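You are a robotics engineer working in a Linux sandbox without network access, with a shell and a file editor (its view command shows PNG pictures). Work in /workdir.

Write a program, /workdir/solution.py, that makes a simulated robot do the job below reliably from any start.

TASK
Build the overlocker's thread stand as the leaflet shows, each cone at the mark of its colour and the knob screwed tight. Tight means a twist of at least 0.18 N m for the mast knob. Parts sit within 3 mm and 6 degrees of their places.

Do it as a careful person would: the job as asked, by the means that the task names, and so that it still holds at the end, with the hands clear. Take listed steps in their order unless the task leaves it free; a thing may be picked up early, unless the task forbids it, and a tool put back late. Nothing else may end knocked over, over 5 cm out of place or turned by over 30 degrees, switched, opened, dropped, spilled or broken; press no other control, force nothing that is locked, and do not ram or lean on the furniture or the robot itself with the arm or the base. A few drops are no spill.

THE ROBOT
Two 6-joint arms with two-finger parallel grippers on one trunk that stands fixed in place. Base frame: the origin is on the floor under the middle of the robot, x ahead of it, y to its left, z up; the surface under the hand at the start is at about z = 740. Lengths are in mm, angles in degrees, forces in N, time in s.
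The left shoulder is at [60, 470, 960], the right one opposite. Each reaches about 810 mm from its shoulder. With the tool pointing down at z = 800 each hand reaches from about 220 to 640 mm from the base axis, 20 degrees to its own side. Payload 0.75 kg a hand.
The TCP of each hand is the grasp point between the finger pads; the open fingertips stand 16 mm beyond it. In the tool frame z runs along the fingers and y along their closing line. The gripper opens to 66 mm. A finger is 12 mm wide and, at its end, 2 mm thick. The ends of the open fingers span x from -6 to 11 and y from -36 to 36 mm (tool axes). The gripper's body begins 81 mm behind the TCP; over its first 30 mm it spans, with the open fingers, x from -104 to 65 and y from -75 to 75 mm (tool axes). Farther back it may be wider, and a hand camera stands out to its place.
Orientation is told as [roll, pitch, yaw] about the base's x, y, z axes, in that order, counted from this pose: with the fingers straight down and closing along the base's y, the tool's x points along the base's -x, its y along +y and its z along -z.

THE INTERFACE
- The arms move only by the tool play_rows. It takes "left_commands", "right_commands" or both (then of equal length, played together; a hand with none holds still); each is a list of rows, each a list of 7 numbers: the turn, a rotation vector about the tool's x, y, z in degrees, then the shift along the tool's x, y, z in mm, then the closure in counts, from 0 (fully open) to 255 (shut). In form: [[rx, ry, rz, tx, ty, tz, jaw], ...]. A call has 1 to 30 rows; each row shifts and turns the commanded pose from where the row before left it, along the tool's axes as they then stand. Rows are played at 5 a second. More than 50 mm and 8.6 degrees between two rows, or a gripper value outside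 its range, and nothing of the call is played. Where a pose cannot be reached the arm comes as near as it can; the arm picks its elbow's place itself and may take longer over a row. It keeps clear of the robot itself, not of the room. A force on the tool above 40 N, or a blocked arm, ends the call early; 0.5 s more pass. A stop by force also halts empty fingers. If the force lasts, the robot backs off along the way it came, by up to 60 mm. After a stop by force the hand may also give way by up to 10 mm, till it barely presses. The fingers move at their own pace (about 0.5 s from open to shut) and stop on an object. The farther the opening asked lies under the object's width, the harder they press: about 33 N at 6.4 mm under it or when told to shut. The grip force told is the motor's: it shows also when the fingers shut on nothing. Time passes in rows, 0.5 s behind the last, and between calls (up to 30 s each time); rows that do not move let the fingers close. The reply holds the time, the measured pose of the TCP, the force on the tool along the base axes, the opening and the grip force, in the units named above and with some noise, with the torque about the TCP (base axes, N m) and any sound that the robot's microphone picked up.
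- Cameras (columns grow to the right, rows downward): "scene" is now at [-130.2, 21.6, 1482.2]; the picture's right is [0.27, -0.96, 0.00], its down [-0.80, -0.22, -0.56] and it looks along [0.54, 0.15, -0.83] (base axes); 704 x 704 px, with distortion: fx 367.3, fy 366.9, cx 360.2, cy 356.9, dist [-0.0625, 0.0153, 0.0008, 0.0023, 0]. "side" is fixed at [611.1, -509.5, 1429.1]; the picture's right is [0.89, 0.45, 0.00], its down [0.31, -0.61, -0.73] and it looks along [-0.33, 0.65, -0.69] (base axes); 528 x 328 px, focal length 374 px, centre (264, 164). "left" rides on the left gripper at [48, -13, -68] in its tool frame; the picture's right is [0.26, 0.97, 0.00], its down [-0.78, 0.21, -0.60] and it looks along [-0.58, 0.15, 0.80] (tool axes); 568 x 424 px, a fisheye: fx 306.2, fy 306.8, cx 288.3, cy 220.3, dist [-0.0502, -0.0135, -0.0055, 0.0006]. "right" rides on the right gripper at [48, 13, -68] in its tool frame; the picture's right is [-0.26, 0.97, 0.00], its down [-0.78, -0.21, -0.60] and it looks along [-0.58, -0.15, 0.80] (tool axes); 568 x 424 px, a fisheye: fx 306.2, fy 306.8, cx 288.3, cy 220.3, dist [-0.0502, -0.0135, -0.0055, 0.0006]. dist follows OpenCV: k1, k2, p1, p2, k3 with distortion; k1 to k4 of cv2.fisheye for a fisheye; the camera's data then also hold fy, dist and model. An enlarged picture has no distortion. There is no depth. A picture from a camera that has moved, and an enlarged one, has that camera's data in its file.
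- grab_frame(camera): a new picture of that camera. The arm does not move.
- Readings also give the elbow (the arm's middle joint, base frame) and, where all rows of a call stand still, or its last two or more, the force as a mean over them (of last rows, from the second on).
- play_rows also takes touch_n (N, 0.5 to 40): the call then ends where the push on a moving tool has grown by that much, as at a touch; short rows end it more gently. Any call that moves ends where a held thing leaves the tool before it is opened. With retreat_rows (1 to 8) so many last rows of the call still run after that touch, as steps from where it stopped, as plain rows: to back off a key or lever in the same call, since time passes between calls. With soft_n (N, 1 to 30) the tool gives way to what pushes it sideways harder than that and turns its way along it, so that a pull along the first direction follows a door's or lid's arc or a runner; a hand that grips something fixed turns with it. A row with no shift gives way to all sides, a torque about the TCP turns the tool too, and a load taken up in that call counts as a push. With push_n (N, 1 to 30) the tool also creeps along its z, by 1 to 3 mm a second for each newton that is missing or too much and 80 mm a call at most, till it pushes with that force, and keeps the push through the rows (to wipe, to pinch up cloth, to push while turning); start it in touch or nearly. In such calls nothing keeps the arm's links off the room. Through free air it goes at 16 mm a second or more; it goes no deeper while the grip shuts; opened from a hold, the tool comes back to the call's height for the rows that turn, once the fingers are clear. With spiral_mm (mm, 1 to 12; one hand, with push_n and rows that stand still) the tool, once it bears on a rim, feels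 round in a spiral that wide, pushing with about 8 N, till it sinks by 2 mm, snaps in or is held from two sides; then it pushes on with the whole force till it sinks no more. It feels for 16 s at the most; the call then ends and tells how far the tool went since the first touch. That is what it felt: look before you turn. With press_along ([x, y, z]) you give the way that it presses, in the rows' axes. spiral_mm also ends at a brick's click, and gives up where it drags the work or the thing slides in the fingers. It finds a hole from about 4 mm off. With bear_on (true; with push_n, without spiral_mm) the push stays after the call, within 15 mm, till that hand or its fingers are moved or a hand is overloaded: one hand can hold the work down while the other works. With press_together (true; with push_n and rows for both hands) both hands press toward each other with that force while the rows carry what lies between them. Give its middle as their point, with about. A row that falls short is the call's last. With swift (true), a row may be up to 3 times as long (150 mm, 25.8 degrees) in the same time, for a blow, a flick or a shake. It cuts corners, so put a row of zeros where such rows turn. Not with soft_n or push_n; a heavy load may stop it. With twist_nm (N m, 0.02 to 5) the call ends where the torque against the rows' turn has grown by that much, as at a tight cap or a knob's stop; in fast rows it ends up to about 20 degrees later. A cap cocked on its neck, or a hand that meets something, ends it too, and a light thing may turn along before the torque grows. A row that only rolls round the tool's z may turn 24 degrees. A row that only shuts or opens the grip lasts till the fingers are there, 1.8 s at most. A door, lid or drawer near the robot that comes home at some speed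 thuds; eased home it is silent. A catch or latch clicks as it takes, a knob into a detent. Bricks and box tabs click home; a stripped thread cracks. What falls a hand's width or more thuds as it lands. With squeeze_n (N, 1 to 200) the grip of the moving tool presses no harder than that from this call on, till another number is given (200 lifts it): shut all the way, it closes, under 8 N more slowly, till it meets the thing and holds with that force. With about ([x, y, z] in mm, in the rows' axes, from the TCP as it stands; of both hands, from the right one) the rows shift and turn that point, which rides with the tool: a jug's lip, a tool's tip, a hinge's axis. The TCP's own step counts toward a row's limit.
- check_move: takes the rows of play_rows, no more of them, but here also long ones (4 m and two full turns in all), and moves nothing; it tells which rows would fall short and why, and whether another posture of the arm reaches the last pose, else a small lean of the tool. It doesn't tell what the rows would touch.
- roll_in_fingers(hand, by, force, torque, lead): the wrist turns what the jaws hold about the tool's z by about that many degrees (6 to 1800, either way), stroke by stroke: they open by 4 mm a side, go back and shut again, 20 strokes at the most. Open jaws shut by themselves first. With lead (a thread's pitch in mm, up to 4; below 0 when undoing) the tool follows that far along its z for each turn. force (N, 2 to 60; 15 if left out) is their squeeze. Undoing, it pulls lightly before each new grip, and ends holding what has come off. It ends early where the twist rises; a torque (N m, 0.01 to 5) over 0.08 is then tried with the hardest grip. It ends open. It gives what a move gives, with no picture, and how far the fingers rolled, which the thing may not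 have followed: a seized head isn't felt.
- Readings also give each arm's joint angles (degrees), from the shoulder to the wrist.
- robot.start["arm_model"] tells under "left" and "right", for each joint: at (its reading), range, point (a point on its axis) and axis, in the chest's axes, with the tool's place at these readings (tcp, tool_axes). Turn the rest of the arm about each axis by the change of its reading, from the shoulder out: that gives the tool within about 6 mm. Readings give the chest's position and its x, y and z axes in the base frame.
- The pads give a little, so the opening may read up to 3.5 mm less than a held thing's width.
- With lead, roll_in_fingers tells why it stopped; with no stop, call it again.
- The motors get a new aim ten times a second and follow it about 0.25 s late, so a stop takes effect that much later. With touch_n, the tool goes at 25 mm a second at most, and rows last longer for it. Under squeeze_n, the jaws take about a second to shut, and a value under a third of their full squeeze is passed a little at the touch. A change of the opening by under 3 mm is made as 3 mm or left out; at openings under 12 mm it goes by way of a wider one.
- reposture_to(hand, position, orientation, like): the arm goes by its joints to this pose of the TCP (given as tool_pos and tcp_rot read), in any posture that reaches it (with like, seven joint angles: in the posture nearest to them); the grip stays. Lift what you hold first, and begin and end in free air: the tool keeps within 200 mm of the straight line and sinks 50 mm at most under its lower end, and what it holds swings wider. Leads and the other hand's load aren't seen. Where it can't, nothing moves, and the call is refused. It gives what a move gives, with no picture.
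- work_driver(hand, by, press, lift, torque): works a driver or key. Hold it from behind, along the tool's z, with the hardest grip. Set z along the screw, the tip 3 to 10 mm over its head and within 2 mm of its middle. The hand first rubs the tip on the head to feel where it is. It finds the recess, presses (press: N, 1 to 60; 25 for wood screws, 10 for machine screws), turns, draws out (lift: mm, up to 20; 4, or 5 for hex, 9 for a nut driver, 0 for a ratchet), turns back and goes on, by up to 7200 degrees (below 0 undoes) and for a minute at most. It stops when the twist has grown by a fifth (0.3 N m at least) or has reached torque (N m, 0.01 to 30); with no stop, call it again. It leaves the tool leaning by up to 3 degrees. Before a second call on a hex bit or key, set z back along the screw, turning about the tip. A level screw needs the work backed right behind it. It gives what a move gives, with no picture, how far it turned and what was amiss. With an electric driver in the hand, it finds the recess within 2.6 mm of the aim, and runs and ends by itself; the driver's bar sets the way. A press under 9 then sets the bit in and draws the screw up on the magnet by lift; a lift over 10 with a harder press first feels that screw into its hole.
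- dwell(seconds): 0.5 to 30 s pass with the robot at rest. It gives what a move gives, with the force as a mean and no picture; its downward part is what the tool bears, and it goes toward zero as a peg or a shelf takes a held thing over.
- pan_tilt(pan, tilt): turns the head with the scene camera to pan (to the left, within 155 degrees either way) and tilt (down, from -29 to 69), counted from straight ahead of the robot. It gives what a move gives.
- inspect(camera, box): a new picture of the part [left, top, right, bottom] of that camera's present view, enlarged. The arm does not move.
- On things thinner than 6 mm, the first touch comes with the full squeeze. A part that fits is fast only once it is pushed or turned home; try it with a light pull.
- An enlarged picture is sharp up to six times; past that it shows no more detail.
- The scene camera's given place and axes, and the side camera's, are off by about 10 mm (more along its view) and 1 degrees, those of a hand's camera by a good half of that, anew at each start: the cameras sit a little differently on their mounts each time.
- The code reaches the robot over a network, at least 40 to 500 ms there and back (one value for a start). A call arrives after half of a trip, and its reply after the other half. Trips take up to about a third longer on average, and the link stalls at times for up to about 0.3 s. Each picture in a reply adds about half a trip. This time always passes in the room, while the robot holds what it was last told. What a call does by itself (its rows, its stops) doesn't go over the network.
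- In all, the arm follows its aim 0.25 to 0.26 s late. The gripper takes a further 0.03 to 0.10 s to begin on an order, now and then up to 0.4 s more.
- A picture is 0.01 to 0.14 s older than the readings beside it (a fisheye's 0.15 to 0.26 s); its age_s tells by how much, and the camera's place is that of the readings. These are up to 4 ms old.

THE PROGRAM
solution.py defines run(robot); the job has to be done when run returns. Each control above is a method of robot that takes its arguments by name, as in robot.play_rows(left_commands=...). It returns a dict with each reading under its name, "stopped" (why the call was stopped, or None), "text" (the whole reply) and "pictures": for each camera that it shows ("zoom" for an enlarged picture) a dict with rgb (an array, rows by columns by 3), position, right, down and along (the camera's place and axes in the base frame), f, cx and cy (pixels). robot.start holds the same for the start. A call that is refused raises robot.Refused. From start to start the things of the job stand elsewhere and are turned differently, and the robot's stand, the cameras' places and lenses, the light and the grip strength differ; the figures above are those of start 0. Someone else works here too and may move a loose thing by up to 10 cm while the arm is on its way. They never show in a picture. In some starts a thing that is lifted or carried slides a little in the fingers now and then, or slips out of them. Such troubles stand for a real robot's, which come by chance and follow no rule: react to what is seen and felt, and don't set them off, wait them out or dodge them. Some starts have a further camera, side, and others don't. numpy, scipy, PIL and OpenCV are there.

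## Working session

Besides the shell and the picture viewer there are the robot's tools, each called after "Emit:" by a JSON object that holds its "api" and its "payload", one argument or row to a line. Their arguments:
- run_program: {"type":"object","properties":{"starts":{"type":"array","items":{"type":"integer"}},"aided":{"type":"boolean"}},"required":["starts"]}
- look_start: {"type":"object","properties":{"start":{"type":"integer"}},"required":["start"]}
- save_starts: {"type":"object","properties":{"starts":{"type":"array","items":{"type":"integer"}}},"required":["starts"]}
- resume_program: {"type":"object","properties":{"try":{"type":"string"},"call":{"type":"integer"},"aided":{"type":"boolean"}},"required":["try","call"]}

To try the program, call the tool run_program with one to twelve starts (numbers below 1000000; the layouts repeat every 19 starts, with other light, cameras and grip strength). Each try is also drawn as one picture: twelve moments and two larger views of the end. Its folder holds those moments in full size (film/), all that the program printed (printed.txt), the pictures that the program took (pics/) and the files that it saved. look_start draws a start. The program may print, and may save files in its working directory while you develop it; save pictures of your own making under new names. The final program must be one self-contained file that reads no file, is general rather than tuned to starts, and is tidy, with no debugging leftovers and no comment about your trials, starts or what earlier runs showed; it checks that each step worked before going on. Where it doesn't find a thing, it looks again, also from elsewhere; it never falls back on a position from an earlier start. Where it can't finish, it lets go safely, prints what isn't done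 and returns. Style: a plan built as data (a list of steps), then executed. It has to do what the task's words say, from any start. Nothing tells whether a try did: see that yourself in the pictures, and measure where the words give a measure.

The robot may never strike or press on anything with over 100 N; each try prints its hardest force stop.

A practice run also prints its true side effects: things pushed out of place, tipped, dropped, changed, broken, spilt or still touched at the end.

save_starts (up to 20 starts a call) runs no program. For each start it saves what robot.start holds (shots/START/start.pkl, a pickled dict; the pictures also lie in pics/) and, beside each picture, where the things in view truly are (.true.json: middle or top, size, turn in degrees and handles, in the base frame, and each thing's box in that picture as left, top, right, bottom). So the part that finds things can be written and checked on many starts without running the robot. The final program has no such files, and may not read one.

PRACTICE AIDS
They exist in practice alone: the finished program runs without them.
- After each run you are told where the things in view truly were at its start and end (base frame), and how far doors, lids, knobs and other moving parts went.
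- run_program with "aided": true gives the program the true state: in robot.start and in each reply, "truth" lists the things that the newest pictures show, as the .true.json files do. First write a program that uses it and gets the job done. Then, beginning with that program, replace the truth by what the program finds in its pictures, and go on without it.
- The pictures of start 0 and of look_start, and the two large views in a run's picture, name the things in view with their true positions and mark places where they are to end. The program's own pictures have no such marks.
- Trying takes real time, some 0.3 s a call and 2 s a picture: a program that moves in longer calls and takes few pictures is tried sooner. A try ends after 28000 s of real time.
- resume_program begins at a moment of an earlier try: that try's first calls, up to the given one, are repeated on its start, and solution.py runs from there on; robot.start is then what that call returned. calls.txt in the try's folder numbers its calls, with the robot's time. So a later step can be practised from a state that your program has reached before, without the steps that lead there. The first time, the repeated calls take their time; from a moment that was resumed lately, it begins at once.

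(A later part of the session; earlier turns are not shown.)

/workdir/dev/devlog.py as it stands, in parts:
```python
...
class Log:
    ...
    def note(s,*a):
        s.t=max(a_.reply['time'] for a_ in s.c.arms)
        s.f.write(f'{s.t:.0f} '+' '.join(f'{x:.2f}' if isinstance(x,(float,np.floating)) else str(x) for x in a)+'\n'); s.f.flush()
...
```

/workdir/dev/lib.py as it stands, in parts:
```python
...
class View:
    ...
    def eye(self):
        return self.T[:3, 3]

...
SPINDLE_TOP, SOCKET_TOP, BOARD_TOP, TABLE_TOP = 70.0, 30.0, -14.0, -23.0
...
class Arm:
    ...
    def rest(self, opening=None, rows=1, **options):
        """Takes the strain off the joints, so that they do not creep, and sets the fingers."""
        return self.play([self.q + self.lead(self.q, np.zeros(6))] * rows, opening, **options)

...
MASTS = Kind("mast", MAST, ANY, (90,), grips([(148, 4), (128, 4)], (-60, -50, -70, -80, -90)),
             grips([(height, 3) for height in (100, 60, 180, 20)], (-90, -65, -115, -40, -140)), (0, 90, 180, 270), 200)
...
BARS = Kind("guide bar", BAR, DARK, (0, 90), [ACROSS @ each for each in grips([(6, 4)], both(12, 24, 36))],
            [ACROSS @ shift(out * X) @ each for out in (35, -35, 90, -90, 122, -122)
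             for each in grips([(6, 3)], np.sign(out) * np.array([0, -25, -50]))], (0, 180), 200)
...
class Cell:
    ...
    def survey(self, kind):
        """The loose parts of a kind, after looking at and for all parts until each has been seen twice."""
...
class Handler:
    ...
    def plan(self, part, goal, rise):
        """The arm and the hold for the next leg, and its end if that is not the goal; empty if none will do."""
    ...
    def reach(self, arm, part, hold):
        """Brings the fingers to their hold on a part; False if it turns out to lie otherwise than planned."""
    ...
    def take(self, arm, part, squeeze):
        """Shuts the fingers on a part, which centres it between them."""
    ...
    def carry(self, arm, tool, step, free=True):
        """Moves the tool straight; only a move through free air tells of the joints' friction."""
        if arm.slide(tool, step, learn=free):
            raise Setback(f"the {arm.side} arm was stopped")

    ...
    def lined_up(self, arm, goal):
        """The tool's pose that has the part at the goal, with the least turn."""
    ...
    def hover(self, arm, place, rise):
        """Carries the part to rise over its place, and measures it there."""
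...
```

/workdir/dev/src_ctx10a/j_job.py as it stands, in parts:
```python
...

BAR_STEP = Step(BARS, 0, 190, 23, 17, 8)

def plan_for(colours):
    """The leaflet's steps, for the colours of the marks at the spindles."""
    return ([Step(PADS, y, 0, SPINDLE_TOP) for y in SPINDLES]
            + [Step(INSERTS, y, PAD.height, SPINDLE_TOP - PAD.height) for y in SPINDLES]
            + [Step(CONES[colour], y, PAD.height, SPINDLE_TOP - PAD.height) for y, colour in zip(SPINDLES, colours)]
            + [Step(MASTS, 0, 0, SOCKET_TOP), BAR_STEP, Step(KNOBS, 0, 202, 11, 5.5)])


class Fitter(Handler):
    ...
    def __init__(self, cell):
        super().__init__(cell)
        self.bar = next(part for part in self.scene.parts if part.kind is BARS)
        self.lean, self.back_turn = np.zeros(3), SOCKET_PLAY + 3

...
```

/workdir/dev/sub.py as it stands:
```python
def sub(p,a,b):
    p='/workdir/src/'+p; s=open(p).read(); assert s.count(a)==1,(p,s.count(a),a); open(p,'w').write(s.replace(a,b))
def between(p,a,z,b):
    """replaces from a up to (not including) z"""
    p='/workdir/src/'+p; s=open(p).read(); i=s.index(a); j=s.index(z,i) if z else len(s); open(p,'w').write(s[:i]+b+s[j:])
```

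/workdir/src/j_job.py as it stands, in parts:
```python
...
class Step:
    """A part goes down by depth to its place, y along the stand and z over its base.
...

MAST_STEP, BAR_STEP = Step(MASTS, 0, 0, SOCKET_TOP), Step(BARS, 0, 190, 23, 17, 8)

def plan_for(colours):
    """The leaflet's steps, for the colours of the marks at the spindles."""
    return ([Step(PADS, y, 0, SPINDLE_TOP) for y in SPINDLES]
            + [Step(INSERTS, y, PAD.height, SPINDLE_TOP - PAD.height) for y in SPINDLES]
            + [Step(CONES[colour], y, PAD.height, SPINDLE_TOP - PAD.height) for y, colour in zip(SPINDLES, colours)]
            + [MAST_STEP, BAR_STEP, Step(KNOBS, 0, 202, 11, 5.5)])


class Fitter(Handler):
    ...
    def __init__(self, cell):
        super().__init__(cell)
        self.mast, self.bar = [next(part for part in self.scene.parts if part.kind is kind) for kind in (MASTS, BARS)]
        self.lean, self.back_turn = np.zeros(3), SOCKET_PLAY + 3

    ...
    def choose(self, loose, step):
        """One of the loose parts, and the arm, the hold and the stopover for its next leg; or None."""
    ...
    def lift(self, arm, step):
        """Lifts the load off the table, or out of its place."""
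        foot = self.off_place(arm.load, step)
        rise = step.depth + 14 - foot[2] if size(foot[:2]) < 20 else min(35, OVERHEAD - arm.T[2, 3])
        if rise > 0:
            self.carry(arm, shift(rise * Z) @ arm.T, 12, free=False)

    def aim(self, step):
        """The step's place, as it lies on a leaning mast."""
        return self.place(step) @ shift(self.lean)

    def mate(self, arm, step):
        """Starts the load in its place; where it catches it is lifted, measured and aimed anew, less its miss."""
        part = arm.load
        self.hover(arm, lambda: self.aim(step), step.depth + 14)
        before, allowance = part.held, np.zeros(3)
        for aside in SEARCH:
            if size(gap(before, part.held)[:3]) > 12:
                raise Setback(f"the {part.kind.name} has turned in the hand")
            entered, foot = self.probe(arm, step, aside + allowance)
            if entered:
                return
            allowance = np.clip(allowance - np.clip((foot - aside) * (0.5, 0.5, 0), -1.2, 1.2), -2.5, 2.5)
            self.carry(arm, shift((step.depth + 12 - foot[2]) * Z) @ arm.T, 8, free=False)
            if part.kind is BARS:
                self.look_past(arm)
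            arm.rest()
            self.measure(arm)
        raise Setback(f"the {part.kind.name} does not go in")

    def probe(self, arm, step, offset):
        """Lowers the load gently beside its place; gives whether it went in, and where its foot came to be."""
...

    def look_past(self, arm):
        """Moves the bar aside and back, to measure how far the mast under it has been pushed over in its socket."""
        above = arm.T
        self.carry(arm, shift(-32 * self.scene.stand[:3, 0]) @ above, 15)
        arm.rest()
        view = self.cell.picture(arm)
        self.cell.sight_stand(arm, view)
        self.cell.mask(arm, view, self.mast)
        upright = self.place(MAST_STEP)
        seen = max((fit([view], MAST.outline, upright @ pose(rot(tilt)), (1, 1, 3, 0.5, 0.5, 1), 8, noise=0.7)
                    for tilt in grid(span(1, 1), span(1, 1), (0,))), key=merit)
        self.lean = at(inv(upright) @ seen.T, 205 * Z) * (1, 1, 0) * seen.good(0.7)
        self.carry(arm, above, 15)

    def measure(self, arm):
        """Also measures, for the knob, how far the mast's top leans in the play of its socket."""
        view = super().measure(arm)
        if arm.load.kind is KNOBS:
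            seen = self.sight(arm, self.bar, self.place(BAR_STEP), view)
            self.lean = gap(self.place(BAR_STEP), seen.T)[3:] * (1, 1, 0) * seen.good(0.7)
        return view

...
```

```bash
cd /workdir; cat src/d_arm.py src/h_cell.py
```

```text
# ---------------------------------------------------------------- the arms

JOINTS = [0, 1, 3, 4, 5, 6]
MARGINS = np.array([5, 4, 4, 12, 6, 8])
DROOP = np.array([0, 0.85, 0.4, 2.2, 1.05, 0])
FRICTION = np.array([0.14, 0.4, 0.38, 0.13, 0.16, 0.15])


class Setback(Exception):
    """Something went wrong that another attempt may put right."""


class Arm:
    """One arm: its kinematics, its calibration, and moves that allow for the joints' friction."""

    def __init__(self, robot, side):
        self.robot, self.side = robot, side
        start, model = robot.start, robot.start["arm_model"][side]
        points, axes = np.array(model["point"])[JOINTS], np.array(model["axis"])[JOINTS]
        self.limits = np.array(model["range"])[JOINTS]
        self.shoulder = points[1] + start["chest position"]
        self.sense = np.sign(axes[0, 2])
        self.upper, self.fore = size(points[2] - points[1]), size(points[4] - points[2])
        self.hand = size(model["tcp"] - points[4])
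        self.crook = angle(points[2] - points[1], Z) - model["at"][1]
        self.offsets = np.zeros(6)
        self.read(start)
        self.told_mount = inv(self.fk(self.q)) @ View(start["pictures"][side]).told
        self.mount = self.told_mount
        self.forget_aim()
        self.bias = np.zeros(6)
        self.opening = OPEN
        self.load = None

    def order(self, control, **arguments):
        try:
            self.read(control(**arguments))
        except self.robot.Refused as refusal:
            self.forget_aim()
            raise Setback(f"the {self.side} arm refused a move ({refusal})") from refusal

    def read(self, reply):
        turns = reply[self.side + "_tcp_rot"]
        R = rot(turns[2] * Z) @ rot(turns[1] * Y) @ rot(turns[0] * X) @ rot(180 * Y)
        self.q = self.ik(pose(R, reply[self.side + "_tool_pos"]), care=0)
        self.width = reply[self.side + "_gripper_width"]
        self.grip = reply[self.side + "_finger_force"]
        self.force = np.array(reply[self.side + "_force"])
        self.reply = reply

    def skeleton(self, q):
        """The elbow, the wrist and the tool's pose at these joint angles."""
        waist = rot(self.sense * q[0] * Z)
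        elbow = self.shoulder + self.upper * (waist @ rot((q[1] + self.crook) * Y))[:, 2]
        forearm = waist @ rot((q[1] + q[2]) * Y)
        wrist = elbow + self.fore * forearm[:, 2]
        R = forearm @ rot(self.sense * q[3] * Z) @ rot(q[4] * Y) @ rot(self.sense * q[5] * Z)
        return elbow, wrist, pose(R, wrist + self.hand * R[:, 2])

    def fk(self, q):
        return self.skeleton(q)[2]

    def ik(self, T, care=1.0):
        """The joint angles for a pose, or None where it is not within reach by this share of the usual margins."""
        wrist = T[:3, 3] - self.hand * T[:3, 2] - self.shoulder
        cosine = (wrist @ wrist - self.upper ** 2 - self.fore ** 2) / (2 * self.upper * self.fore)
        if care and cosine > 1 - 0.025 * care:
            return None
        bend = np.arccos(np.clip(cosine, -1, 1))
        rise = np.arctan2(self.fore * np.sin(bend), self.upper + self.fore * np.cos(bend))
        pitch = angle(wrist, Z) - np.degrees(rise)
        R = (rot(heading(wrist) * Z) @ rot((pitch + np.degrees(bend)) * Y)).T @ T[:3, :3]
        q = np.array([heading(wrist), pitch - self.crook, np.degrees(bend) + self.crook,
                      heading(R[:, 2]), angle(R[:, 2], Z), heading([-R[2, 0], R[2, 1]])])
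        q[[0, 3, 5]] *= self.sense
        spare = np.minimum(q - self.offsets - self.limits[:, 0], self.limits[:, 1] - q + self.offsets)
        return q if not care or (spare > care * MARGINS).all() and q[4] > 10 + 8 * care else None

    @property
    def joints(self):
        """The true joint angles."""
        return self.q + self.offsets

    @property
    def T(self):
        """The tool's true pose."""
        return self.fk(self.joints)

    @property
    def correction(self):
        """What takes the camera's told pose to its true one."""
        return self.T @ self.mount @ inv(self.fk(self.q) @ self.told_mount)

    def balls(self, q, gripper):
        """The forearm and the gripper, given as balls in the tool's frame, at these joint angles."""
        elbow, wrist, T = self.skeleton(q)
        return np.vstack([np.c_[np.linspace(wrist, elbow, 7), np.full(7, 42)],
                          np.c_[at(T, gripper[:, :3]), gripper[:, 3]]])

    def play(self, aims, opening=None, **options):
        """Plays one row towards each aim, given in joint angles as the motors read them."""
        self.opening = self.opening if opening is None else opening
        jaw = int(round(255 * (1 - np.clip(self.opening / OPEN, 0, 1))))
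        last, rows = self.aim, []
        for aim in aims:
            step = gap(self.fk(last), self.fk(aim))
            most = 23.9 if np.allclose(last[:5], aim[:5]) else 8.2
            pieces = int(max(size(step[:3]) / most, size(step[3:]) / 48)) + 1
            poses = [self.fk(q) for q in np.linspace(last, aim, pieces + 1)]
            rows += [[*map(float, gap(a, b).round(5)), jaw] for a, b in zip(poses, poses[1:])]
            last = aim
        self.aim = np.array(last)
        for first in range(0, len(rows), 30):
            self.order(self.robot.play_rows, **{self.side + "_commands": rows[first:first + 30]}, **options)
            if self.reply["stopped"] or "out of reach" in self.reply["text"]:
                self.forget_aim()
                return self.reply["stopped"] or "out of reach"
        return None

    def find_aim(self):
        """In free air, gives the motors a known aim again."""
        position, turns = self.reply[self.side + "_tool_pos"], self.reply[self.side + "_tcp_rot"]
        self.read(self.reply)
        self.aim, self.lost, self.bias = self.q.copy(), False, np.zeros(6)
        with suppress(Setback):
            self.order(self.robot.reposture_to, hand=self.side, position=position, orientation=turns,
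                       like=self.reply[self.side + "_joint angles"])

    def forget_aim(self):
        self.aim, self.lost = self.q.copy(), True

    def lead(self, q, motion):
        """How far the aim has to run ahead of each joint, against gravity and friction, to make this motion."""
        def energy(angles):
            elbow, wrist, T = self.skeleton(angles)
            return np.degrees(elbow[2] + 2 * wrist[2] + T[2, 3]) / 1000

        torque = jacobian(energy, q)[1]
        friction = FRICTION + [0, 0.42 * abs(torque[1]), 0, 0, 0, 0]
        return self.bias + DROOP * torque + friction * np.clip(motion / 0.04, -1, 1)

    def follow(self, path, opening=None, learn=True, **options):
        """Runs through true joint angles, a row for each, and learns from how far it falls short."""
        path = np.array(path) - self.offsets
        motions = np.diff(np.vstack([self.q, path]), axis=0)
        aims = [q + self.lead(q, motion) for q, motion in zip(path, motions)]
        stopped = self.play(aims + aims[-1:], opening, **options)
        if learn and not stopped:
            miss = size(gap(self.fk(path[-1]), self.fk(self.q)))
            self.bias = self.bias + (path[-1] - self.q) * 0.7 / max(1, miss / 4)
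        return stopped

    def rest(self, opening=None, rows=1, **options):
        """Takes the strain off the joints, so that they do not creep, and sets the fingers."""
        return self.play([self.q + self.lead(self.q, np.zeros(6))] * rows, opening, **options)

    def roll(self, to, step, **options):
        """Turns the last joint alone to an angle, counted clockwise."""
        goal = np.r_[self.aim[:5], to * self.sense]
        return self.play(np.linspace(self.aim, goal, int(size(goal - self.aim) / step) + 2)[1:], **options)

    def straight(self, goal, step=30.0, start=None):
        """Joint angles along the straight way to a pose, or None where it leaves the reach."""
        path = [self.joints if start is None else start]
        T = self.fk(path[0])
        way = gap(T, goal)
        count = int(max(size(way[3:]) / step, size(way[:3]) / min(6.0, step / 2))) + 1
        for k in range(1, count + 1):
            q = self.ik(between(T, goal, k / count), care=0.5 * (k == count))
            if q is None or np.abs(q - path[-1]).max() > 30:
                return None
            path.append(q)
        return path[1:]

    def sweep(self, start, end, step=42.0):
        """Joint angles along the straight way between two postures, eased at both ends."""
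        poses = [self.fk(q) for q in np.linspace(start, end, 9)]
        ways = np.array([gap(a, b) for a, b in zip(poses, poses[1:])])
        rows = 8 * max(np.linalg.norm(ways[:, 3:], axis=1).max() / step,
                       np.linalg.norm(ways[:, :3], axis=1).max() / 7.2, np.abs(end - start).max() / 100)
        speeds = np.r_[0.5, np.ones(int(rows)), 0.5]
        return [start + (end - start) * share for share in np.cumsum(speeds) / speeds.sum()]

    def slide(self, goal, step=30.0, learn=True):
        """Moves the tool straight to a pose."""
        path = self.straight(goal, step)
        if path is None:
            raise Setback(f"the {self.side} arm cannot reach its goal")
        return self.follow(path, learn=learn)

    def settle(self, goal, tolerance, tries, point=(0, 0, 0), slack=1.0, learn=True):
        """Corrects the pose until a point that rides with the tool is in place; its height may be slacker."""
        miss, stopped = np.inf, None
        for attempt in range(tries + 1):
            before, miss = miss, size((at(goal, point) - at(self.T, point)) / (1, 1, slack))
            if miss < tolerance or attempt == tries or stopped or miss > max(5, 0.8 * before):
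                return miss
            stopped = self.slide(goal, learn=learn)


# ---------------------------------------------------------------- looking and moving

OVERHEAD = 905.0
PATIENCE = 36
SAG = np.array([0.3, 0.3, 0.3, 1.2, 1.2, 1.2])
SIDES = {"left": 1, "right": -1}
SURVEY = ((-140, 0), (-110, -290), (30, -330), (-90, 260), (30, 300), (-70, 460), (150, 430),
          (-170, -180), (-60, -470), (40, 0), (150, -400), (-190, 380))


class Cell:
    """The robot at the table: it moves its arms clear of things and keeps the scene up to date."""

    def __init__(self, robot):
        self.robot = robot
        self.arms = [Arm(robot, side) for side in SIDES]
        self.whites = {}
        self.scene = self.calibration = None

    def park(self, arm):
        place = arm.shoulder + [270, -20 * SIDES[arm.side], 110]
        goal = arm.ik(pose(tool_turn(0), place))
        if np.abs(goal - arm.joints).max() > 3:
            self.travel(arm, goal)

    def travel(self, arm, goal, opening=None):
        if arm.lost:
            arm.find_aim()
        stops = route(self.scene, arm, goal) if self.scene else [goal]
        path = [q for a, b in zip([arm.joints] + stops, stops) for q in arm.sweep(a, b)]
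        if arm.follow(path, opening, learn=False):
            raise Setback(f"the {arm.side} arm was stopped on its way")

    def move(self, arm, goal, opening=None):
        """Takes an arm to a posture, with the other one out of its way."""
        self.park(self.arms[arm is self.arms[0]])
        self.travel(arm, goal, opening)

    def picture(self, arm):
        """A picture from a hand's camera, in its true place."""
        view = View(self.robot.grab_frame(camera=arm.side)["pictures"][arm.side], arm.correction)
        arm.q = arm.ik(view.told @ inv(arm.told_mount), care=0)
        return view

    def mask(self, arm, view, but=None):
        """Notes in a view what the fingers, the platform and the other parts hide."""
        view.uncover()
        for side in (1, -1):
            view.cover(at(arm.T, finger_points(arm.width, side)), 0, int(view.f[0] / 80))
        if but is not None and but.holder:
            return
        if arm.load:
            view.cover(at(arm.T @ arm.load.held, arm.load.shape.hull), 0, 8)
        edge = PLATFORM.middle + PLATFORM.half * [1, 0, 1]
        for y in span(560, 80):
            view.cover(edge + grid((-150, -50, 0), (y - 40, y, y + 40), (-30, 0)), size(edge + y * Y - view.eye) - 40)
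        for part in self.scene.known(but):
            if part.sure:
                view.cover(at(part.T, part.shape.hull))

    def stand_shape(self, eye):
        return stand_outline(eye, self.scene.colours, self.scene.slid)

    def find_stand(self):
        """Looks for the stand with the head, turning it until the stand shows."""
        found = find_stand(View(self.robot.start["pictures"]["scene"]))
        for pan in (20, 0, 40, -20):
            if found:
                break
            for arm in self.arms:
                self.park(arm)
            self.robot.pan_tilt(pan=pan, tilt=52)
            found = find_stand(View(self.robot.grab_frame(camera="scene")["pictures"]["scene"]))
        if not found:
            raise Setback("the stand is not in sight")
        self.calibration = Calibration(self.arms, found[0])
        self.scene = Scene(self.calibration.stand, found[1])

    def sight_fingers(self, arm):
        """Measures where a hand's camera sits, from the fingers in its picture."""
        view = self.picture(arm)
        view.T = arm.mount

        def shape(_):
            return finger_outline(arm.width)

        rough = best_shift(view, shape, np.eye(4), grid(span(13.5, 1.5), span(12, 1.5), span(18, 2)))
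        seen = fit([view], shape, rough.T, (0.6, 0.6, 0.6, 4, 4, 4), 5, view.T)
        if seen.good(0.7, 30):
            self.calibration.add(arm, None, inv(seen.T) @ view.T, seen.information)
        return seen.good(0.7, 30)

    def sight_stand(self, arm, view, doubt=1.0):
        """Improves the calibration from the stand in a hand's picture, and sets the scene as it shows there."""
        self.scene.move_to(self.calibration.stand)
        self.mask(arm, view)
        T = self.scene.stand
        if doubt > 10:
            found = find_stand(view)
            T = found[0] if found else best_shift(view, self.stand_shape, T, grid(*[span(40, 2)] * 2, (0,)), 3).T
        spread = min(doubt, 8) * np.array([0.25, 0.25, 0.35, 1, 1, 1])
        seen = fit([view], self.stand_shape, T, 3 * spread, 3 + 1.4 * min(doubt, 8), view.T)
        if doubt <= 1 and seen.score < 0.75 and self.base_has_slid(view, seen.score):
            seen = fit([view], self.stand_shape, T, 3 * spread, 4.4, view.T)
        if not (seen.good(0.6, 70) or doubt <= 1 and seen.good(0.78)):
            return False
        camera = inv(seen.T) @ view.T
        self.calibration.add(arm, arm.q, camera, seen.information)
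        view.T = arm.correction @ view.told
        rest = gap(inv(self.calibration.stand) @ view.T, camera)
        rest = np.linalg.solve(seen.information + np.diag(1 / SAG ** 2), seen.information @ rest)
        self.scene.move_to(view.T @ nudge(-rest) @ inv(view.T) @ self.calibration.stand)
        if self.whites.get(arm) is None:
            self.whites[arm] = white_of(view, self.scene.stand)
        return True

    def base_has_slid(self, view, score):
        """Notes the base's new place if it fits a view far better there than the stand did, with this score."""
        def shape(eye):
            return base_outline(eye, self.scene.colours)

        scene, shifts = self.scene, grid(span(12, 1.5), span(12, 1.5), (0,))
        rough = max((best_shift(view, shape, scene.base @ pose(rot(turn * Z)), shifts) for turn in span(6, 1.5)), key=merit)
        seen = fit([view], shape, rough.T, (0.3, 0.3, 2, 3, 3, 1.5), 5)
        way = gap(scene.base, seen.T) * (0, 0, 1, 1, 1, 0)
        slid = seen.good(max(0.75, score + 0.15), 60) and size(way * (0, 0, 2.5, 1, 1, 0)) > 2.5
        if slid:
            scene.slid = scene.slid @ nudge(way)
            for part in scene.parts:
                if part.placed:
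                    part.T = scene.base @ inv(scene.base @ nudge(-way)) @ part.T
        return slid

    def calibrate(self, arm, count):
        """Looks at the fingers and the stand from several postures, until the arm is calibrated."""
        tried, fingers, sightings = [], 0, 0
        while (sightings < count or fingers < 2) and len(tried) < count + 5:
            target = at(self.scene.stand, (-20, 0 if arm.side == "left" else -80, 0))
            goal = vantage(self.scene, arm, target, 290 if arm.side == "left" else 380, tried, OVERHEAD)
            if goal is None:
                break
            tried.append(goal)
            self.move(arm, goal, (44, OPEN)[fingers > 0])
            arm.rest()
            if fingers < 2:
                fingers += self.sight_fingers(arm)
            sightings += self.sight_stand(arm, self.picture(arm), (40, 6, 3)[min(sightings, 2)])
        if sightings < 2 or not fingers:
            raise Setback(f"the {arm.side} hand's camera could not be calibrated")

    def prepare(self, kinds):
        """Finds the stand and calibrates both arms on it; the parts of these kinds are then to be found."""
        for attempts_left in (2, 1, 0):
            try:
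                self.find_stand()
                for arm, count in zip(self.arms, (6, 3)):
                    self.calibrate(arm, count)
                self.scene.parts = [Part(kind) for kind in kinds]
                return
            except Setback:
                if not attempts_left:
                    raise

    def observe(self, arm, target=None):
        """Takes a picture and brings the places of the loose parts up to date with it."""
        scene, view = self.scene, self.picture(arm)
        self.sight_stand(arm, view)
        for part in scene.known():
            if not part.placed and size(part.middle - view.eye) < SIGHT:
                self.follow_part(arm, view, part, part is target)
        for kind in dict.fromkeys(part.kind for part in scene.parts):
            missing = [part for part in scene.parts if part.kind is kind and not part.sure]
            if missing:
                self.mask(arm, view)
                for _, seen in zip(missing, search(scene, view, self.whites[arm], kind)):
                    middle = at(seen.T, kind.shape.middle)
                    part = min((part for part in missing if not part.sure),
                               key=lambda part: np.inf if part.T is None else size(middle - part.middle))
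                    part.T, part.sure = seen.T, 1
        return view

    def follow_part(self, arm, view, part, aimed):
        """Fits a known part anew if enough of it is in sight, and notes if it has gone."""
        self.mask(arm, view, part)
        best = 0
        for loose in (False, True):
            seen = fit_resting(self.scene, view, part.kind, part.T, 5 + 3 * loose, loose)
            if not whole(view, part.kind, seen, 0.35 if aimed else 0.75):
                return
            if part.kind is MASTS:
                other = fit_resting(self.scene, view, MASTS, turned(seen.T, rot(180 * Z), part.middle), 5, loose)
                seen = other if other.good(seen.score + 0.08, 0.8 * seen.count) else seen
            alike = part.sure > 1 and seen.good(0.8) or looks_like(view, self.whites[arm], part.kind, seen.T)
            if seen.good(0.62 if aimed else 0.78) and alike:
                part.T, part.sure = seen.T, part.sure + 1
                return
            best = max(best, seen.score)
        if aimed or part.sure < 2 or best < 0.5:
            part.sure = 0

    def look_at(self, target, distance, tried):
        """Brings a hand's camera over a point, turned unlike the postures tried; None if none can."""
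        for arm in sorted(self.arms, key=lambda arm: size(target - arm.shoulder) - 60 * SIDES[arm.side]):
            goal = vantage(self.scene, arm, target, distance, tried, OVERHEAD)
            if goal is not None:
                tried.append(goal)
                self.move(arm, goal, OPEN)
                arm.rest()
                return arm
        tried.append(self.arms[0].joints)
        return None

    def survey(self, kind):
        """The loose parts of a kind, after looking at and for all parts until each has been seen twice."""
        loose, visits = [part for part in self.scene.parts if not part.placed], defaultdict(list)
        while True:
            ready = [part for part in loose if part.kind is kind and part.sure > 1]
            doubtful = [part for part in loose if part.sure < 2
                        and part.sought < PATIENCE * (2 if part.kind is kind and not ready else 1)]
            if ready and not doubtful:
                return ready
            if not doubtful:
                raise Setback("it is not to be found")
            key, target = self.next_look(doubtful, visits)
            arm = self.look_at(target, max(210, 290 - 35 * len(visits[key])), visits[key])
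            if arm:
                self.observe(arm)
            for part in doubtful:
                part.sought = 0 if part.sure > 1 else part.sought + 1
                if part.sure == 1 and len(visits[part]) > 2:
                    part.T, part.sure, visits[part] = None, 0, []

    def next_look(self, doubtful, visits):
        """The part or the spot on the table that is most worth a look, and its place."""
        known = [part for part in doubtful if part.T is not None]
        wanted = [(part.sure, part, part.middle) for part in known]
        if not all(part.sure for part in doubtful):
            for spot in SURVEY:
                place = at(self.scene.stand, (*spot, BOARD_TOP))
                way = min((size(place - part.middle) for part in known if not part.sure), default=0)
                wanted.append((0.3 + way / 1500, spot, place))
        return min(wanted, key=lambda want: want[0] + 2 * len(visits[want[1]]))[1:]
```

```bash
cd /workdir/dev; cat t67.py; ls ../runs | sed 's/_start.*//' | sort | uniq -c | tail -14; cat devlog.py | head -120
```

```text
import re,glob,numpy as np,sys
np.set_printoptions(precision=1,suppress=True)
for d in sorted(sum((glob.glob('/workdir/runs/'+p+'*') for p in sys.argv[1:]),[])):
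    run=d.split('/')[-1]; cur=None; prev=''; rows=[]
    for l in open(d+'/notes.txt'):
        m=re.match(r'\d+ PLAN (.*?) (\S+) (left|right) from',l)
        if m: cur=dict(k=m[1],y=float(m[2]),side=m[3],at=[]); rows.append(cur)
        m=re.match(r'\d+ measure \d+ .* at \[(.*?)\]',l)
        if m and cur and re.search(r'slide 3 by',prev): cur['at'].append(np.array(m[1].split(),float)-[0,cur['y'],0])
        prev=l
    for r in rows:
        if len(r['at'])>1 and 'pad' not in r['k']: print(run[-3:],r['k'][-6:],r['side'][0],*[re.sub(' +',' ',str(a)).replace('[ ','[') for a in r['at']])
      1 019
      2 020
      2 021
     12 022
      1 023
      8 024
     12 025
      2 026
     12 027
      6 028
     12 029
     12 030
     12 031
      1 032
"""Development logging: wraps the program's functions and writes notes and overlays."""
import numpy as np, pickle, time, cv2, os, functools
np.set_printoptions(linewidth=200,suppress=True,precision=1)
class Log:
    def __init__(s,c,G): s.c,s.G=c,G; s.f=open('notes.txt','w'); s.n=0; s.pics=[]; s.t=0; s.calls=0; os.makedirs('ov',exist_ok=True)
    def note(s,*a):
        s.t=max(a_.reply['time'] for a_ in s.c.arms)
        s.f.write(f'{s.t:.0f} '+' '.join(f'{x:.2f}' if isinstance(x,(float,np.floating)) else str(x) for x in a)+'\n'); s.f.flush()
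    def close(s):
        s.note('cpu',time.process_time()); s.f.close()
def attach(c,G):
    D=Log(c,G); at,inv,gap=G['at'],G['inv'],G['gap']
    def overlay(view,shape,T,name):
        im=np.clip(view.rgb*min(2,150/np.median(view.rgb)),0,255).astype(np.uint8).copy()
        P=at(T,shape(at(inv(T),view.eye))[:,:3])
        for u,o in zip(view.project(P),view.shows(P)):
            if np.abs(u).max()<3000: cv2.circle(im,tuple(map(int,u.round())),1,(255,0,255) if o else (0,255,255),-1)
        cv2.imwrite(f'ov/{D.n:03d}_{name}.jpg',im[:,:,::-1])
    D.overlay=overlay
    def wrap(cls,name,after=None,before=None):
        if not hasattr(cls,name): return
        f=getattr(cls,name)
        @functools.wraps(f)
        def g(*a,**k):
            b=before(*a,**k) if before else None
            try: r=f(*a,**k)
            except G['Setback'] as e:
                if not getattr(e,'told',0): D.note('!!',name,e); e.told=1
                raise
            if after: after(r,b,*a,**k)
            return r
        setattr(cls,name,g)
    D.wrap=wrap
    Cell,Arm,Handler=G['Cell'],G['Arm'],G['Handler']
    def pic(r,b,c,arm,*a,**k):
        D.n+=1; D.view=r; D.arm=arm
    wrap(Cell,'picture',pic)
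    wrap(Cell,'base_has_slid',lambda r,b,c,*a:r and D.note('PRINT SLID',gap(np.eye(4),c.scene.slid)))
    # keep the raw pictures and the state that goes with them
    V=G['View']; vi=V.__init__
    def vinit(s,picture,*a,**k): vi(s,picture,*a,**k); s.raw=picture
    V.__init__=vinit
    def keep(tag,arm):
        sc=c.scene
        pickle.dump(dict(tag=tag,raw=D.view.raw,side=arm.side,q=arm.q,width=arm.width,offsets=arm.offsets,mount=arm.mount,white=c.whites.get(arm),stand=sc.stand,colours=sc.colours,
          parts=[(p.kind.name,p.T,p.sure,p.placed,p.holder is not None,p.held) for p in sc.parts]),open(f'ov/{D.n:03d}.pkl','wb'))
    pickle.dump({k:v for k,v in c.robot.start.items() if k!='truth'},open('ov/start.pkl','wb'))
    of=G['fit']
    def fit(views,shape,T,*a,**k):
        r=of(views,shape,T,*a,**k); D.fits.append((r,shape,T)); del D.fits[:-30]; return r
    D.fits=[]; G['fit']=fit
    def obs(r,b,c,arm,target=None):
        keep('observe',arm)
        ch=[f"{p.kind.name}:{'found' if p.sure else 'LOST'}{at(inv(c.scene.stand),p.middle).round()}/{G['angle'](p.T[:3,2],G['Z']):.0f}" for p,(s,T) in zip(c.scene.parts,b) if bool(p.sure)!=bool(s) or (T is not None and np.abs(T-p.T)[:3,3].max()>6)]
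        D.note('observe',D.n,arm.side,*ch,*(['target',gap(b[c.scene.parts.index(target)][1],target.T)] if target else []))
        if target: c.mask(arm,r,target); overlay(r,target.shape.outline,target.T,'target')
    wrap(Cell,'observe',obs,lambda c,*a,**k:[(p.sure,p.T) for p in c.scene.parts])
    def meas(r,b,h,arm,*a,**k):
        p=arm.load; keep('measure',arm); fs=D.fits[:3]; st=D.fits[-1]
        D.note('measure',D.n,p.kind.name,'w',arm.width,'moved',np.r_[G['rotvec'](p.held[:3,:3]@b[:3,:3].T),p.held[:3,3]-b[:3,3]],'scores',[f'{f[0].score:.2f}/{f[0].count}' for f in fs],'stand',f'{st[0].score:.2f}/{st[0].count}',gap(st[2],st[0].T)[3:],'at',(inv(c.scene.stand)@arm.T@p.held)[:3,3])
        c.mask(arm,D.view,p); overlay(D.view,p.kind.outline_in_hand(p.held,arm.width),arm.T@p.held,'held')
    def bmeas(h,arm,*a,**k): D.fits.clear(); return arm.load.held
    wrap(Handler,'measure',meas,bmeas)
    def slide(r,b,arm,goal,step=30,*a,**k):
        if step!=25: D.note('    slide',step,'by',round(float(np.linalg.norm(goal[:3,3]-b[:3,3]))),'err',arm.T[:3,3]-goal[:3,3],'q',(10*(arm.joints-arm.ik(goal,False))).round().astype(int),'F',arm.force.round().astype(int))
    wrap(Arm,'slide',slide,lambda arm,*a,**k:arm.T)
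    def sight(r,b,h,arm,part,T,*a):
        keep('sight',arm); D.note('sight',D.n,part.kind.name,f'{r.score:.2f}/{r.count}',gap(T,r.T)); overlay(D.view,part.shape.outline,r.T,'placed')
    wrap(G['Fitter'],'sight',sight)
    wrap(G['Fitter'],'confirm',lambda r,b,h,part,*a:D.note('confirm',r,part.kind.name))
    wrap(Arm,'roll',lambda r,b,arm,to,step,**k:D.note('    roll',to,step,'q5',arm.q[5],'Tz',arm.reply[arm.side+'_ft_torque'][2]) if step<20 else None)
    wrap(G['Fitter'],'choose',lambda r,b,h,loose,step:D.note('NO PLAN',(inv(c.scene.stand)@loose[0].T)[:3].T.ravel()) if not r else D.note('PLAN',step.kind.name,step.y,r[1].side,'from',at(inv(c.scene.stand),r[0].middle).round(),'tilt',round(G['angle'](r[2].grip[:3,2],-G['Z'])),r[2].grip[:3,3].round(),round(r[2].opening),None if r[3] is None else (inv(c.scene.stand)@r[3])[:3,2:].T.round(1).ravel()))
    wrap(Handler,'reach',lambda r,b,h,arm,part,*a:r or D.note('picked',r,part.kind.name))
    wrap(Handler,'take',lambda r,b,h,arm,part,*a:D.note('picked',True,part.kind.name,'w',arm.width,'grip',arm.grip))
    wrap(Handler,'drag',lambda r,b,h,part:D.note('DRAG',part.middle-b),lambda h,part:part.middle)
    def past(r,b,h,arm):
        f=max(D.fits[-9:],key=lambda f:G['merit'](f[0]))[0]; D.note('look_past',D.n,'lean',h.lean,f'{f.score:.2f}/{f.count}'); overlay(D.view,G['MAST'].outline,f.T,'past')
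    wrap(G['Fitter'],'look_past',past)
    def play(r,b,arm,*a,**k):
        if r: D.note('STOP',arm.side,r)
        if 'short' in arm.reply['text'] or 'sound' in arm.reply['text'].lower() or 'heard' in arm.reply['text']: D.note('TEXT',[l for l in arm.reply['text'].split('\n') if 'short' in l or 'sound' in l.lower() or 'heard' in l])
    wrap(Arm,'play',play)
    for n in ('hover','mate','set_down','carry'): wrap(Handler,n)
    return D
```

```bash
cd /workdir/dev; python3 t67.py 022 024 027 028 029 030 031 | grep -v "insert\| cone" | cut -c1-260; echo; python3 t67.py 027 029 030 031 | grep "insert\| cone" | cut -c1-200 | tail -30
```

```text
115 mast l [3.4 0.8 30.8] [1. -0.2 23.8]
124 knob l [1.2 -3. 212.2] [-0.4 -1.2 212.4] [1.4 0.3 208.7]
129 mast l [1.4 -2.8 28.9] [0.7 0.4 21.3]
139 mast l [6.2 0.1 30.6] [0.8 0.8 24.6]
139 de bar l [2.1 1.1 200.9] [-1. 0.4 195.8]
163 mast l [3.2 -0.5 28.1] [1.4 -0.2 28.3] [1.7 0.6 28.4] [-0.1 -2.3 29. ] [1.7 0.7 29.2] [1.8 -2.6 29.2] [1. -1.8 29.4] [2.5 -1.7 29.4] [3.9 0.7 28.6] [1.4 0.2 29.2] [1.3 0.7 29.4] [1.3 -1.4 29.3] [2. -2.9 29.3] [2.4 -0.2 28.9]
163 mast l [1.7 -0.8 28.9] [1.3 -0.1 29.1] [1.8 -0.2 29.1] [0.1 -0.1 29.1] [6.4 0.2 29.5] [-7.7 -0.3 29.2] [-0. 0.7 29. ] [1.8 -1.9 29. ] [2.9 1.3 28.9] [1.7 2.2 28.8] [-0.7 1.5 28.8] [-0.5 -0.3 29.1] [3.2 -3.9 29. ] [5.3 -1.3 29. ]
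163 mast l [0.5 0.1 29. ] [1.2 -0. 29.1] [2.8 0.2 28.9] [0.2 -1.1 29.2] [2. 0.7 29.3] [1.5 -1.7 29.3] [1.5 -0.2 29.1] [2.1 -0.2 29. ] [2.1 0.1 29.1] [1.8 2.2 29.1] [-0.8 1.4 29. ] [0. -2. 29.1] [2.8 -2.9 29. ] [4.9 -1. 29.1]
163 mast l [1. -0.5 29. ] [1.7 -0.1 29.2] [2.3 1.1 28.8] [-0.8 -0.5 28.1] [2.5 0.7 29.1] [2.5 -2.9 29.3] [2.3 1.1 29.2] [2.4 -0.7 29. ] [3.2 1.2 28.9] [-0.6 2.5 28.8] [-0.9 0.8 28.9] [2.1 -1.7 28.9] [1.5 -2.9 28.7] [5.8 -1. 28.7]
165 mast l [5. -2.3 30. ] [1.1 -0.2 22.5]
175 mast l [2.4 3.2 29.2] [-4.3 2.7 23.4]
176 mast l [2.9 -3.1 29.8] [0.5 -0.5 22.1]
178 mast l [2.6 -1.5 29. ] [1. -1.2 29. ] [2.5 -0.2 29.9] [0.4 -2.6 29.4] [0.8 -1.5 29.1] [1. -2.2 28.8] [1.2 -1.5 29.2] [7. -2.1 29.2] [2.8 -0.6 24.4]
178 de bar l [2.1 -3.3 200.7] [2.2 -2.8 199.4] [1.3 0.4 196.6]
178 knob l [2.4 -2.6 211.1] [-0.1 -1.3 207.9]
179 de bar l [1.7 -0.6 211.8] [-0.4 -0.1 196.1]
180 de bar l [1.5 -2.3 202. ] [-0.1 -1. 191.5]
180 knob l [2.1 0.3 214. ] [1.5 0. 208.8]
181 knob l [3.6 0.7 213.3] [2.7 1.1 213.3] [3. 1.3 213.3] [0.8 0.2 207.9]
183 de bar l [2. 0.3 210.7] [-0.9 -1. 196.8]
185 mast l [5.7 -3.4 28.7] [-3.5 2.1 21.7]
185 de bar l [0.9 0.9 202.1] [0.8 1.3 197.7]
186 mast l [1.4 -4.3 28.3] [-1. -2.3 21.6]
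176 de bar l [2.1 -3.2 200.8] [3. -2.4 201.1] [5.1 -3.1 212.1] [-1.1 -0.9 194.5]
176 knob l [3.4 -1.3 213.5] [0.9 -1.3 208.3]
180 knob l [1.8 -1.4 213.5] [0.4 -0.2 209.2]
181 mast l [0.5 0.9 28. ] [1.2 0.3 22.7]
184 mast l [-0.4 2.2 31.2] [0.2 2.3 30.6] [0.9 1.7 21.9]
184 de bar l [0.7 2.5 200.7] [2.4 0.5 200.3] [3.2 1.7 200.3] [-0.7 0.8 200.7] [4.3 2.3 212.1] [0. 0.1 195.4]
188 de bar l [1.5 0.1 199.7] [3.1 0.4 211.8] [2.5 2.5 200. ] [1.1 0.5 210.9] [2.1 1.7 211.5] [0.2 0.1 200. ] [2.5 2.1 211.6] [1.2 -1.1 196.9]
188 knob l [1.4 -1.6 211.7] [0.5 -1. 208.3]
191 mast l [4.1 -0.9 29.8] [2.9 -1.8 29.9] [0.5 1.5 21. ]
191 de bar l [1.2 -0.7 200.6] [0.1 0.4 194.3]
193 knob l [3.2 -3.2 211.8] [0.9 -0.8 209. ]
195 mast l [8.5 -4.9 29.5] [0.2 0. 24.1]
196 knob l [1.2 -5.7 213.2] [-1.6 -1.3 209. ]
197 knob l [-0.4 -1.8 213. ] [-1.9 -1.8 212.7] [0.2 0.3 207.2]
202 mast l [2.9 -4.3 29.8] [0.8 -2.4 29.9] [0.8 -3.1 29.5] [0.1 -2.5 29.6] [0.7 -1.1 29.5] [-0.5 -1.8 29.3] [-0.1 -1.1 29.6] [2.2 -1.1 22.7]
202 de bar l [1.1 -0.7 201.3] [0.6 -0.4 197.1]
205 mast l [2.9 -2.1 29.9] [-2.8 -0.2 21.1]
206 mast l [4.1 -2. 29.9] [0.1 0.1 23.7]
206 knob l [1.9 -0.2 210.6] [0.3 0.1 208.9]
207 mast l [4.8 -1.4 30.4] [4.2 0.1 30.4] [3.7 0.2 30.5] [2. -1.9 30.7] [5.6 2.2 31.1] [1.3 -2.2 31.7] [-1.4 1.8 23.9]
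225 de bar l [2.1 -0.2 201.6] [-0. -0.9 195.9]
225 knob l [2.1 -3.4 212.3] [2. -3.1 211.9] [2.9 -2.1 211.6] [-0.4 -3.8 212.1] [0.4 -0.9 209.4]
211 mast l [1.6 -2.9 29.5] [0.4 -0.3 22.8]
212 de bar l [3.4 0.6 200.8] [-0.5 1.3 196.1]
212 knob l [3.2 -0.1 213.3] [-0.9 0.8 208.3]
213 knob l [1.5 -0.9 213.5] [0.4 -0. 208.7]
221 mast l [1.8 -3.1 30.1] [-1.2 1.5 22.8]
221 de bar l [2.2 -3. 200.5] [-0.3 -0.7 201.3] [0.9 -1. 199.4] [1.9 0.2 199.9] [0.8 -1.7 211.9] [1.1 0.2 212.1] [1.3 -2.1 212.1] [-1.2 0.4 212. ] [1.9 -1.1 212.1] [0. 1.9 200.4] [1.8 1. 212.2] [-1.1 0.1 212.2] [-0.3 -3.5 212.3] [1.4 -3.2 212.4] [1.5 -0.9 196.8
228 de bar l [1.6 -1.5 199.8] [-0.5 0.7 197.3]

180 insert r [0.2 -0.4 65.4] [1.5 1. 68.7] [1.3 0.1 63. ]
181 insert r [2.8 2.1 66.9] [0.5 0.5 63.2]
181 n cone l [0.9 0.8 65.1] [1. 0.6 63.5]
184 d cone l [-0.1 1.5 65.1] [-0.2 1.1 62.7]
186 insert r [2.1 1.1 69.5] [0.4 0.4 66.7]
192 e cone l [0.1 -0.9 67.6] [-0.8 0. 62.8]
195 insert r [-0. 0.2 65.8] [0.1 0.6 63.8]
199 insert l [2.3 -1.9 70.3] [0.2 -0.2 64.2]
199 insert r [1.3 1.3 69. ] [1. 0.2 63.3]
201 insert l [2.5 -0.9 70.5] [0.4 0.6 62.3]
204 insert r [-1. 2. 69.5] [-0.5 -0.1 62.4]
210 insert r [0.6 0.2 68.1] [0.6 0. 67.9] [0.6 -0.4 63.9]
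210 d cone l [1.7 -0.9 65.5] [0.2 0.6 61.9]
216 insert r [1.2 1.3 69. ] [0.2 0.2 65.4] [0.3 -0.1 65.7] [0.8 0. 59.1]
218 insert r [-6.5 3.4 69.8] [-3.7 1.1 67.9] [-3.3 1.3 65.4] [-3.4 0.7 68.4] [-3.2 1. 62.5]
218 insert r [-2.7 1.3 65.1] [-2.7 2. 64. ]
221 insert l [-0.2 0.4 64.4] [0.1 -0.7 63.2]
221 insert r [-0.2 -0.2 66.4] [0.2 0.4 63.4]
244 insert r [1.5 1.2 69.7] [0.1 -0.6 63.3]
```

```bash
cd /workdir/dev; python3 - <<'E'
from sub import *
f='j_job.py'
import inspect,sub as S
print(inspect.getsource(S))
E
grep -n "STEP 13" ../runs/031_start221/notes.txt ../runs/029_start188/notes.txt ../runs/029_start184/notes.txt ../runs/031_start228/notes.txt ../runs/031_start212/notes.txt 2>/dev/null
```

```text
def sub(p,a,b):
    p='/workdir/src/'+p; s=open(p).read(); assert s.count(a)==1,(p,s.count(a),a); open(p,'w').write(s.replace(a,b))
def between(p,a,z,b):
    """replaces from a up to (not including) z"""
    p='/workdir/src/'+p; s=open(p).read(); i=s.index(a); j=s.index(z,i) if z else len(s); open(p,'w').write(s[:i]+b+s[j:])

../runs/031_start221/notes.txt:317:714 STEP 13 call 465
../runs/029_start188/notes.txt:302:754 STEP 13 call 451
../runs/031_start228/notes.txt:298:742 STEP 13 call 435
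../runs/031_start212/notes.txt:284:685 STEP 13 call 423
```

```bash
cd /workdir/dev; python3 - <<'E'
from sub import *
f='j_job.py'
between(f,'    def look_past(self, arm):','    def measure(self, arm):','')
sub(f,'''            if part.kind is BARS:
                self.look_past(arm)
''','')
sub(f,'''            allowance = np.clip(allowance - np.clip((foot - aside) * (0.5, 0.5, 0), -1.2, 1.2), -2.5, 2.5)
''','''            if step.z < SOCKET_TOP:
                allowance = np.clip(allowance - np.clip((foot - aside) * (0.5, 0.5, 0), -1.2, 1.2), -2.5, 2.5)
''')
sub(f,'MAST_STEP, BAR_STEP = Step(MASTS, 0, 0, SOCKET_TOP), Step(BARS, 0, 190, 23, 17, 8)','BAR_STEP = Step(BARS, 0, 190, 23, 17, 8)')
sub(f,'[MAST_STEP, BAR_STEP,','[Step(MASTS, 0, 0, SOCKET_TOP), BAR_STEP,')
sub(f,'        self.mast, self.bar = [next(part for part in self.scene.parts if part.kind is kind) for kind in (MASTS, BARS)]','        self.bar = next(part for part in self.scene.parts if part.kind is BARS)')
E
cat > opts.py <<'E'
RESUME='031_start221/ck13.pkl'
STOP=13
def HOOK(c,h,D,G,robot,plan):
    import numpy as np
    shift,inv,Z,rot,pose=G['shift'],G['inv'],G['Z'],G['rot'],G['pose']
    step=plan[13]
    while True:
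        part,arm,hold,via=h.choose(c.survey(step.kind),step)
        if h.reach(arm,part,hold): break
    h.take(arm,part,part.kind.squeeze); h.lift(arm,step); h.hover(arm,lambda:h.aim(step),step.depth+14)
    def foot():
        T=inv(h.aim(step))@arm.T@part.held; return np.r_[T[:3,3],G['gap'](np.eye(4),T)[:3]]
    rng=np.random.default_rng(1)
    for k in range(16):
        ok,f=h.probe(arm,step,np.array([1.,-1,0])*(k%2))
        D.note('EXP',k,ok,foot(),arm.force)
        if not ok and f[2]<15:
            mode=k%3
            for j in range(2):
                if mode==0:
                    h.carry(arm,h.lined_up(arm,h.aim(step)@shift((0,0,2-3*j))),3,free=False)
                elif mode==1:
                    h.carry(arm,h.lined_up(arm,h.aim(step)@shift((0,0,15))),3,free=False)
                    h.carry(arm,h.lined_up(arm,h.aim(step)@shift((-f[0]*.7,-f[1]*.7,6))),3,free=False)
                else:
                    h.carry(arm,h.lined_up(arm,h.aim(step)@shift((-f[0]*(1+j),-f[1]*(1+j),5))),1.5,free=False)
                f=foot(); D.note('EXP    mode',mode,j,f,arm.force)
                if f[2]<8.5: break
        h.carry(arm,h.lined_up(arm,h.aim(step)@shift((0,0,35))),8,free=False); arm.rest(); h.measure(arm)
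E
python3 build.py devrun.py
```

```text
(no output)
```

Emit:
{"api": "resume_program", "payload": {
  "try": "031_start221",
  "call": 465,
  "aided": true
}}

```text
start 221: the program ran to its end; ended at 878 s after 144 calls; force stops 0; side effects: ts guide is still touched; picture: runs/033_start221/film.png
truly, at the start (base frame, mm): foam pad middle [494.0, -59.0, 753.0], turned -75.0 degrees; centring insert middle [295.0, -87.0, 769.0], turned 148.0 degrees; yellow overlock cone middle [496.0, 509.0, 801.0], turned 75.0 degrees; foam pad middle [514.0, -151.0, 751.0], turned -179.0 degrees; centring insert middle [292.0, -172.0, 769.0], turned 165.0 degrees; green overlock cone middle [325.0, 677.0, 763.0], turned 30.0 degrees; foam pad middle [375.0, -30.0, 753.0], turned -90.0 degrees; centring insert middle [275.0, 12.0, 769.0], turned -11.0 degrees; red overlock cone middle [468.0, 686.0, 763.0], turned -170.0 degrees; foam pad middle [375.0, -120.0, 753.0], turned -90.0 degrees; centring insert middle [374.0, -202.0, 765.0], turned 98.0 degrees; blue overlock cone middle [307.0, 456.0, 801.0], turned -92.0 degrees; square mast middle [302.0, 204.0, 765.0], turned 175.0 degrees; thread guide bar middle [230.0, 205.0, 765.0], turned -90.0 degrees; mast knob middle [241.0, 450.0, 759.0], turned 96.0 degrees; thread stand base middle [407.0, 205.0, 791.0], turned -90.0 degrees
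truly, at the end (base frame, mm): foam pad middle [407.0, 157.0, 767.0], turned -150.0 degrees; yellow overlock cone middle [407.0, 328.0, 824.0], turned 60.0 degrees; foam pad middle [407.0, 81.0, 767.0], turned -93.0 degrees; green overlock cone middle [407.0, 253.0, 824.0], turned -43.0 degrees; foam pad middle [408.0, 328.0, 767.0], turned 136.0 degrees; red overlock cone middle [407.0, 156.0, 824.0], turned 135.0 degrees; foam pad middle [407.0, 252.0, 767.0], turned 46.0 degrees; blue overlock cone middle [407.0, 82.0, 824.0], turned -136.0 degrees; square mast middle [407.0, 205.0, 869.0], turned 0.0 degrees; thread guide bar middle [409.0, 207.0, 997.0], turned -90.0 degrees; mast knob middle [241.0, 450.0, 759.0], turned 96.0 degrees; thread stand base middle [407.0, 205.0, 791.0], turned -90.0 degrees; thread stand board middle [342.0, 205.0, 749.0], turned -90.0 degrees; thread stand leaflet middle [632.0, 238.0, 873.0], turned -91.0 degrees; ribbon reel middle [567.0, -510.0, 749.0], turned -75.0 degrees; white sample box left lid wing middle [446.0, -681.0, 741.0], turned to 0.0 degrees (shut 90.0, open 0.0)
truly, parts that move: white sample box left lid wing turns from 90 (shut) to 0 (open) degrees: 0 at the start, 0 to 0 on the way, 0 at the end
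```

```bash
cd /workdir/dev; grep "EXP" ../runs/033_start221/notes.txt | sed 's/  */ /g'
```

```text
738 EXP 0 True [-1.2 -0.8 3.3 -0. 0.2 0.2] [1.2 0.4 5.5]
745 EXP 1 False [ 3.5 -5.4 22.2 -1.3 -1.5 -0. ] [ 9.5 -7.4 25.2]
752 EXP 2 True [-0.8 -1.2 5.5 -0.1 -0.2 -0.1] [ 1.1 -0.7 5.1]
759 EXP 3 False [ 3.1 -3.3 10.8 -0.3 -0.8 0.2] [ 9.4 -8.2 18.6]
761 EXP mode 0 0 [ 2.1 -0.8 10.6 -0.7 -1.3 0.2] [ 9.3 -7.6 16.1]
763 EXP mode 0 1 [ 3.6 -2. 10.5 -1.1 -1.8 0.2] [ 8.9 -6.8 24.1]
770 EXP 4 True [ 1.5 -3.1 5.2 -0.2 -0.5 -0.2] [ 2. -1. 3.8]
778 EXP 5 False [ 2.4 -3. 9.9 -0.2 -0.4 0.2] [ 2.2 -1.8 11.1]
780 EXP mode 2 0 [-0.1 2.5 9.6 -0.6 -0.5 0.2] [ 13.1 -10.8 6.1]
783 EXP mode 2 1 [ 0.2 -5.1 6.1 -0.2 -0.2 0.2] [-10.6 10. -4. ]
790 EXP 6 False [ 3.5 -3.3 21.8 -1.5 -2. 0. ] [ 9. -5.7 26.4]
797 EXP 7 False [ 3. -3.4 11.2 -0.4 -0.4 0.1] [10.3 -7.4 16.7]
799 EXP mode 1 0 [-1.2 2. 4.5 0.2 0.4 -0.2] [ 14.4 -11.9 0.2]
806 EXP 8 True [ 0.3 -1.1 8.3 -0.2 -0.3 0.2] [ 0.9 -0.9 4.5]
814 EXP 9 False [ 3.3 -4. 9.4 -0.2 -0.7 -0. ] [11.1 -6.8 18.1]
816 EXP mode 0 0 [ 1.1 -1.5 9.1 -0.6 -0.9 -0. ] [ 12.5 -10. 7.4]
817 EXP mode 0 1 [ 2.4 -2.7 9. -0.9 -1.2 -0. ] [-2.3 0.8 15.1]
826 EXP 10 True [-1.6 -0.1 5.4 -0.1 -0.1 -0.1] [ 0.9 -0.6 5.3]
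833 EXP 11 False [ 1.7 -3.7 9.9 -0.3 -0.4 -0. ] [ 9.2 -7.2 17.7]
836 EXP mode 2 0 [-2.6 4. 9.8 -0.3 -0.4 -0.1] [ 12.4 -11.5 5.4]
839 EXP mode 2 1 [ 4.2 -6.4 6.5 0.3 0.1 -0. ] [-11.6 10.7 -5. ]
847 EXP 12 False [ 1.9 -2.6 10.2 -0.1 -0.3 -0.2] [ 5.7 -2.1 11.6]
848 EXP mode 0 0 [ 0.7 -1.5 10. -0.6 -0.7 0. ] [13. -9.8 6.5]
850 EXP mode 0 1 [ 2.7 -1.9 9.9 -0.7 -1.2 0. ] [ 4.5 -3.2 17.6]
857 EXP 13 False [ 2.7 -4. 9.6 -0.4 -0.5 -0.2] [ 5.3 -4.3 13.6]
860 EXP mode 1 0 [-1.2 2.2 4.4 0. 0. -0.2] [ 14.7 -12.1 1.2]
868 EXP 14 True [-0.4 -1.1 3.6 0. -0.1 -0.1] [1.8 0. 4.5]
876 EXP 15 True [ 1.5 -1. 5.5 0.1 0. -0.1] [ 0.6 -0.7 5. ]
```

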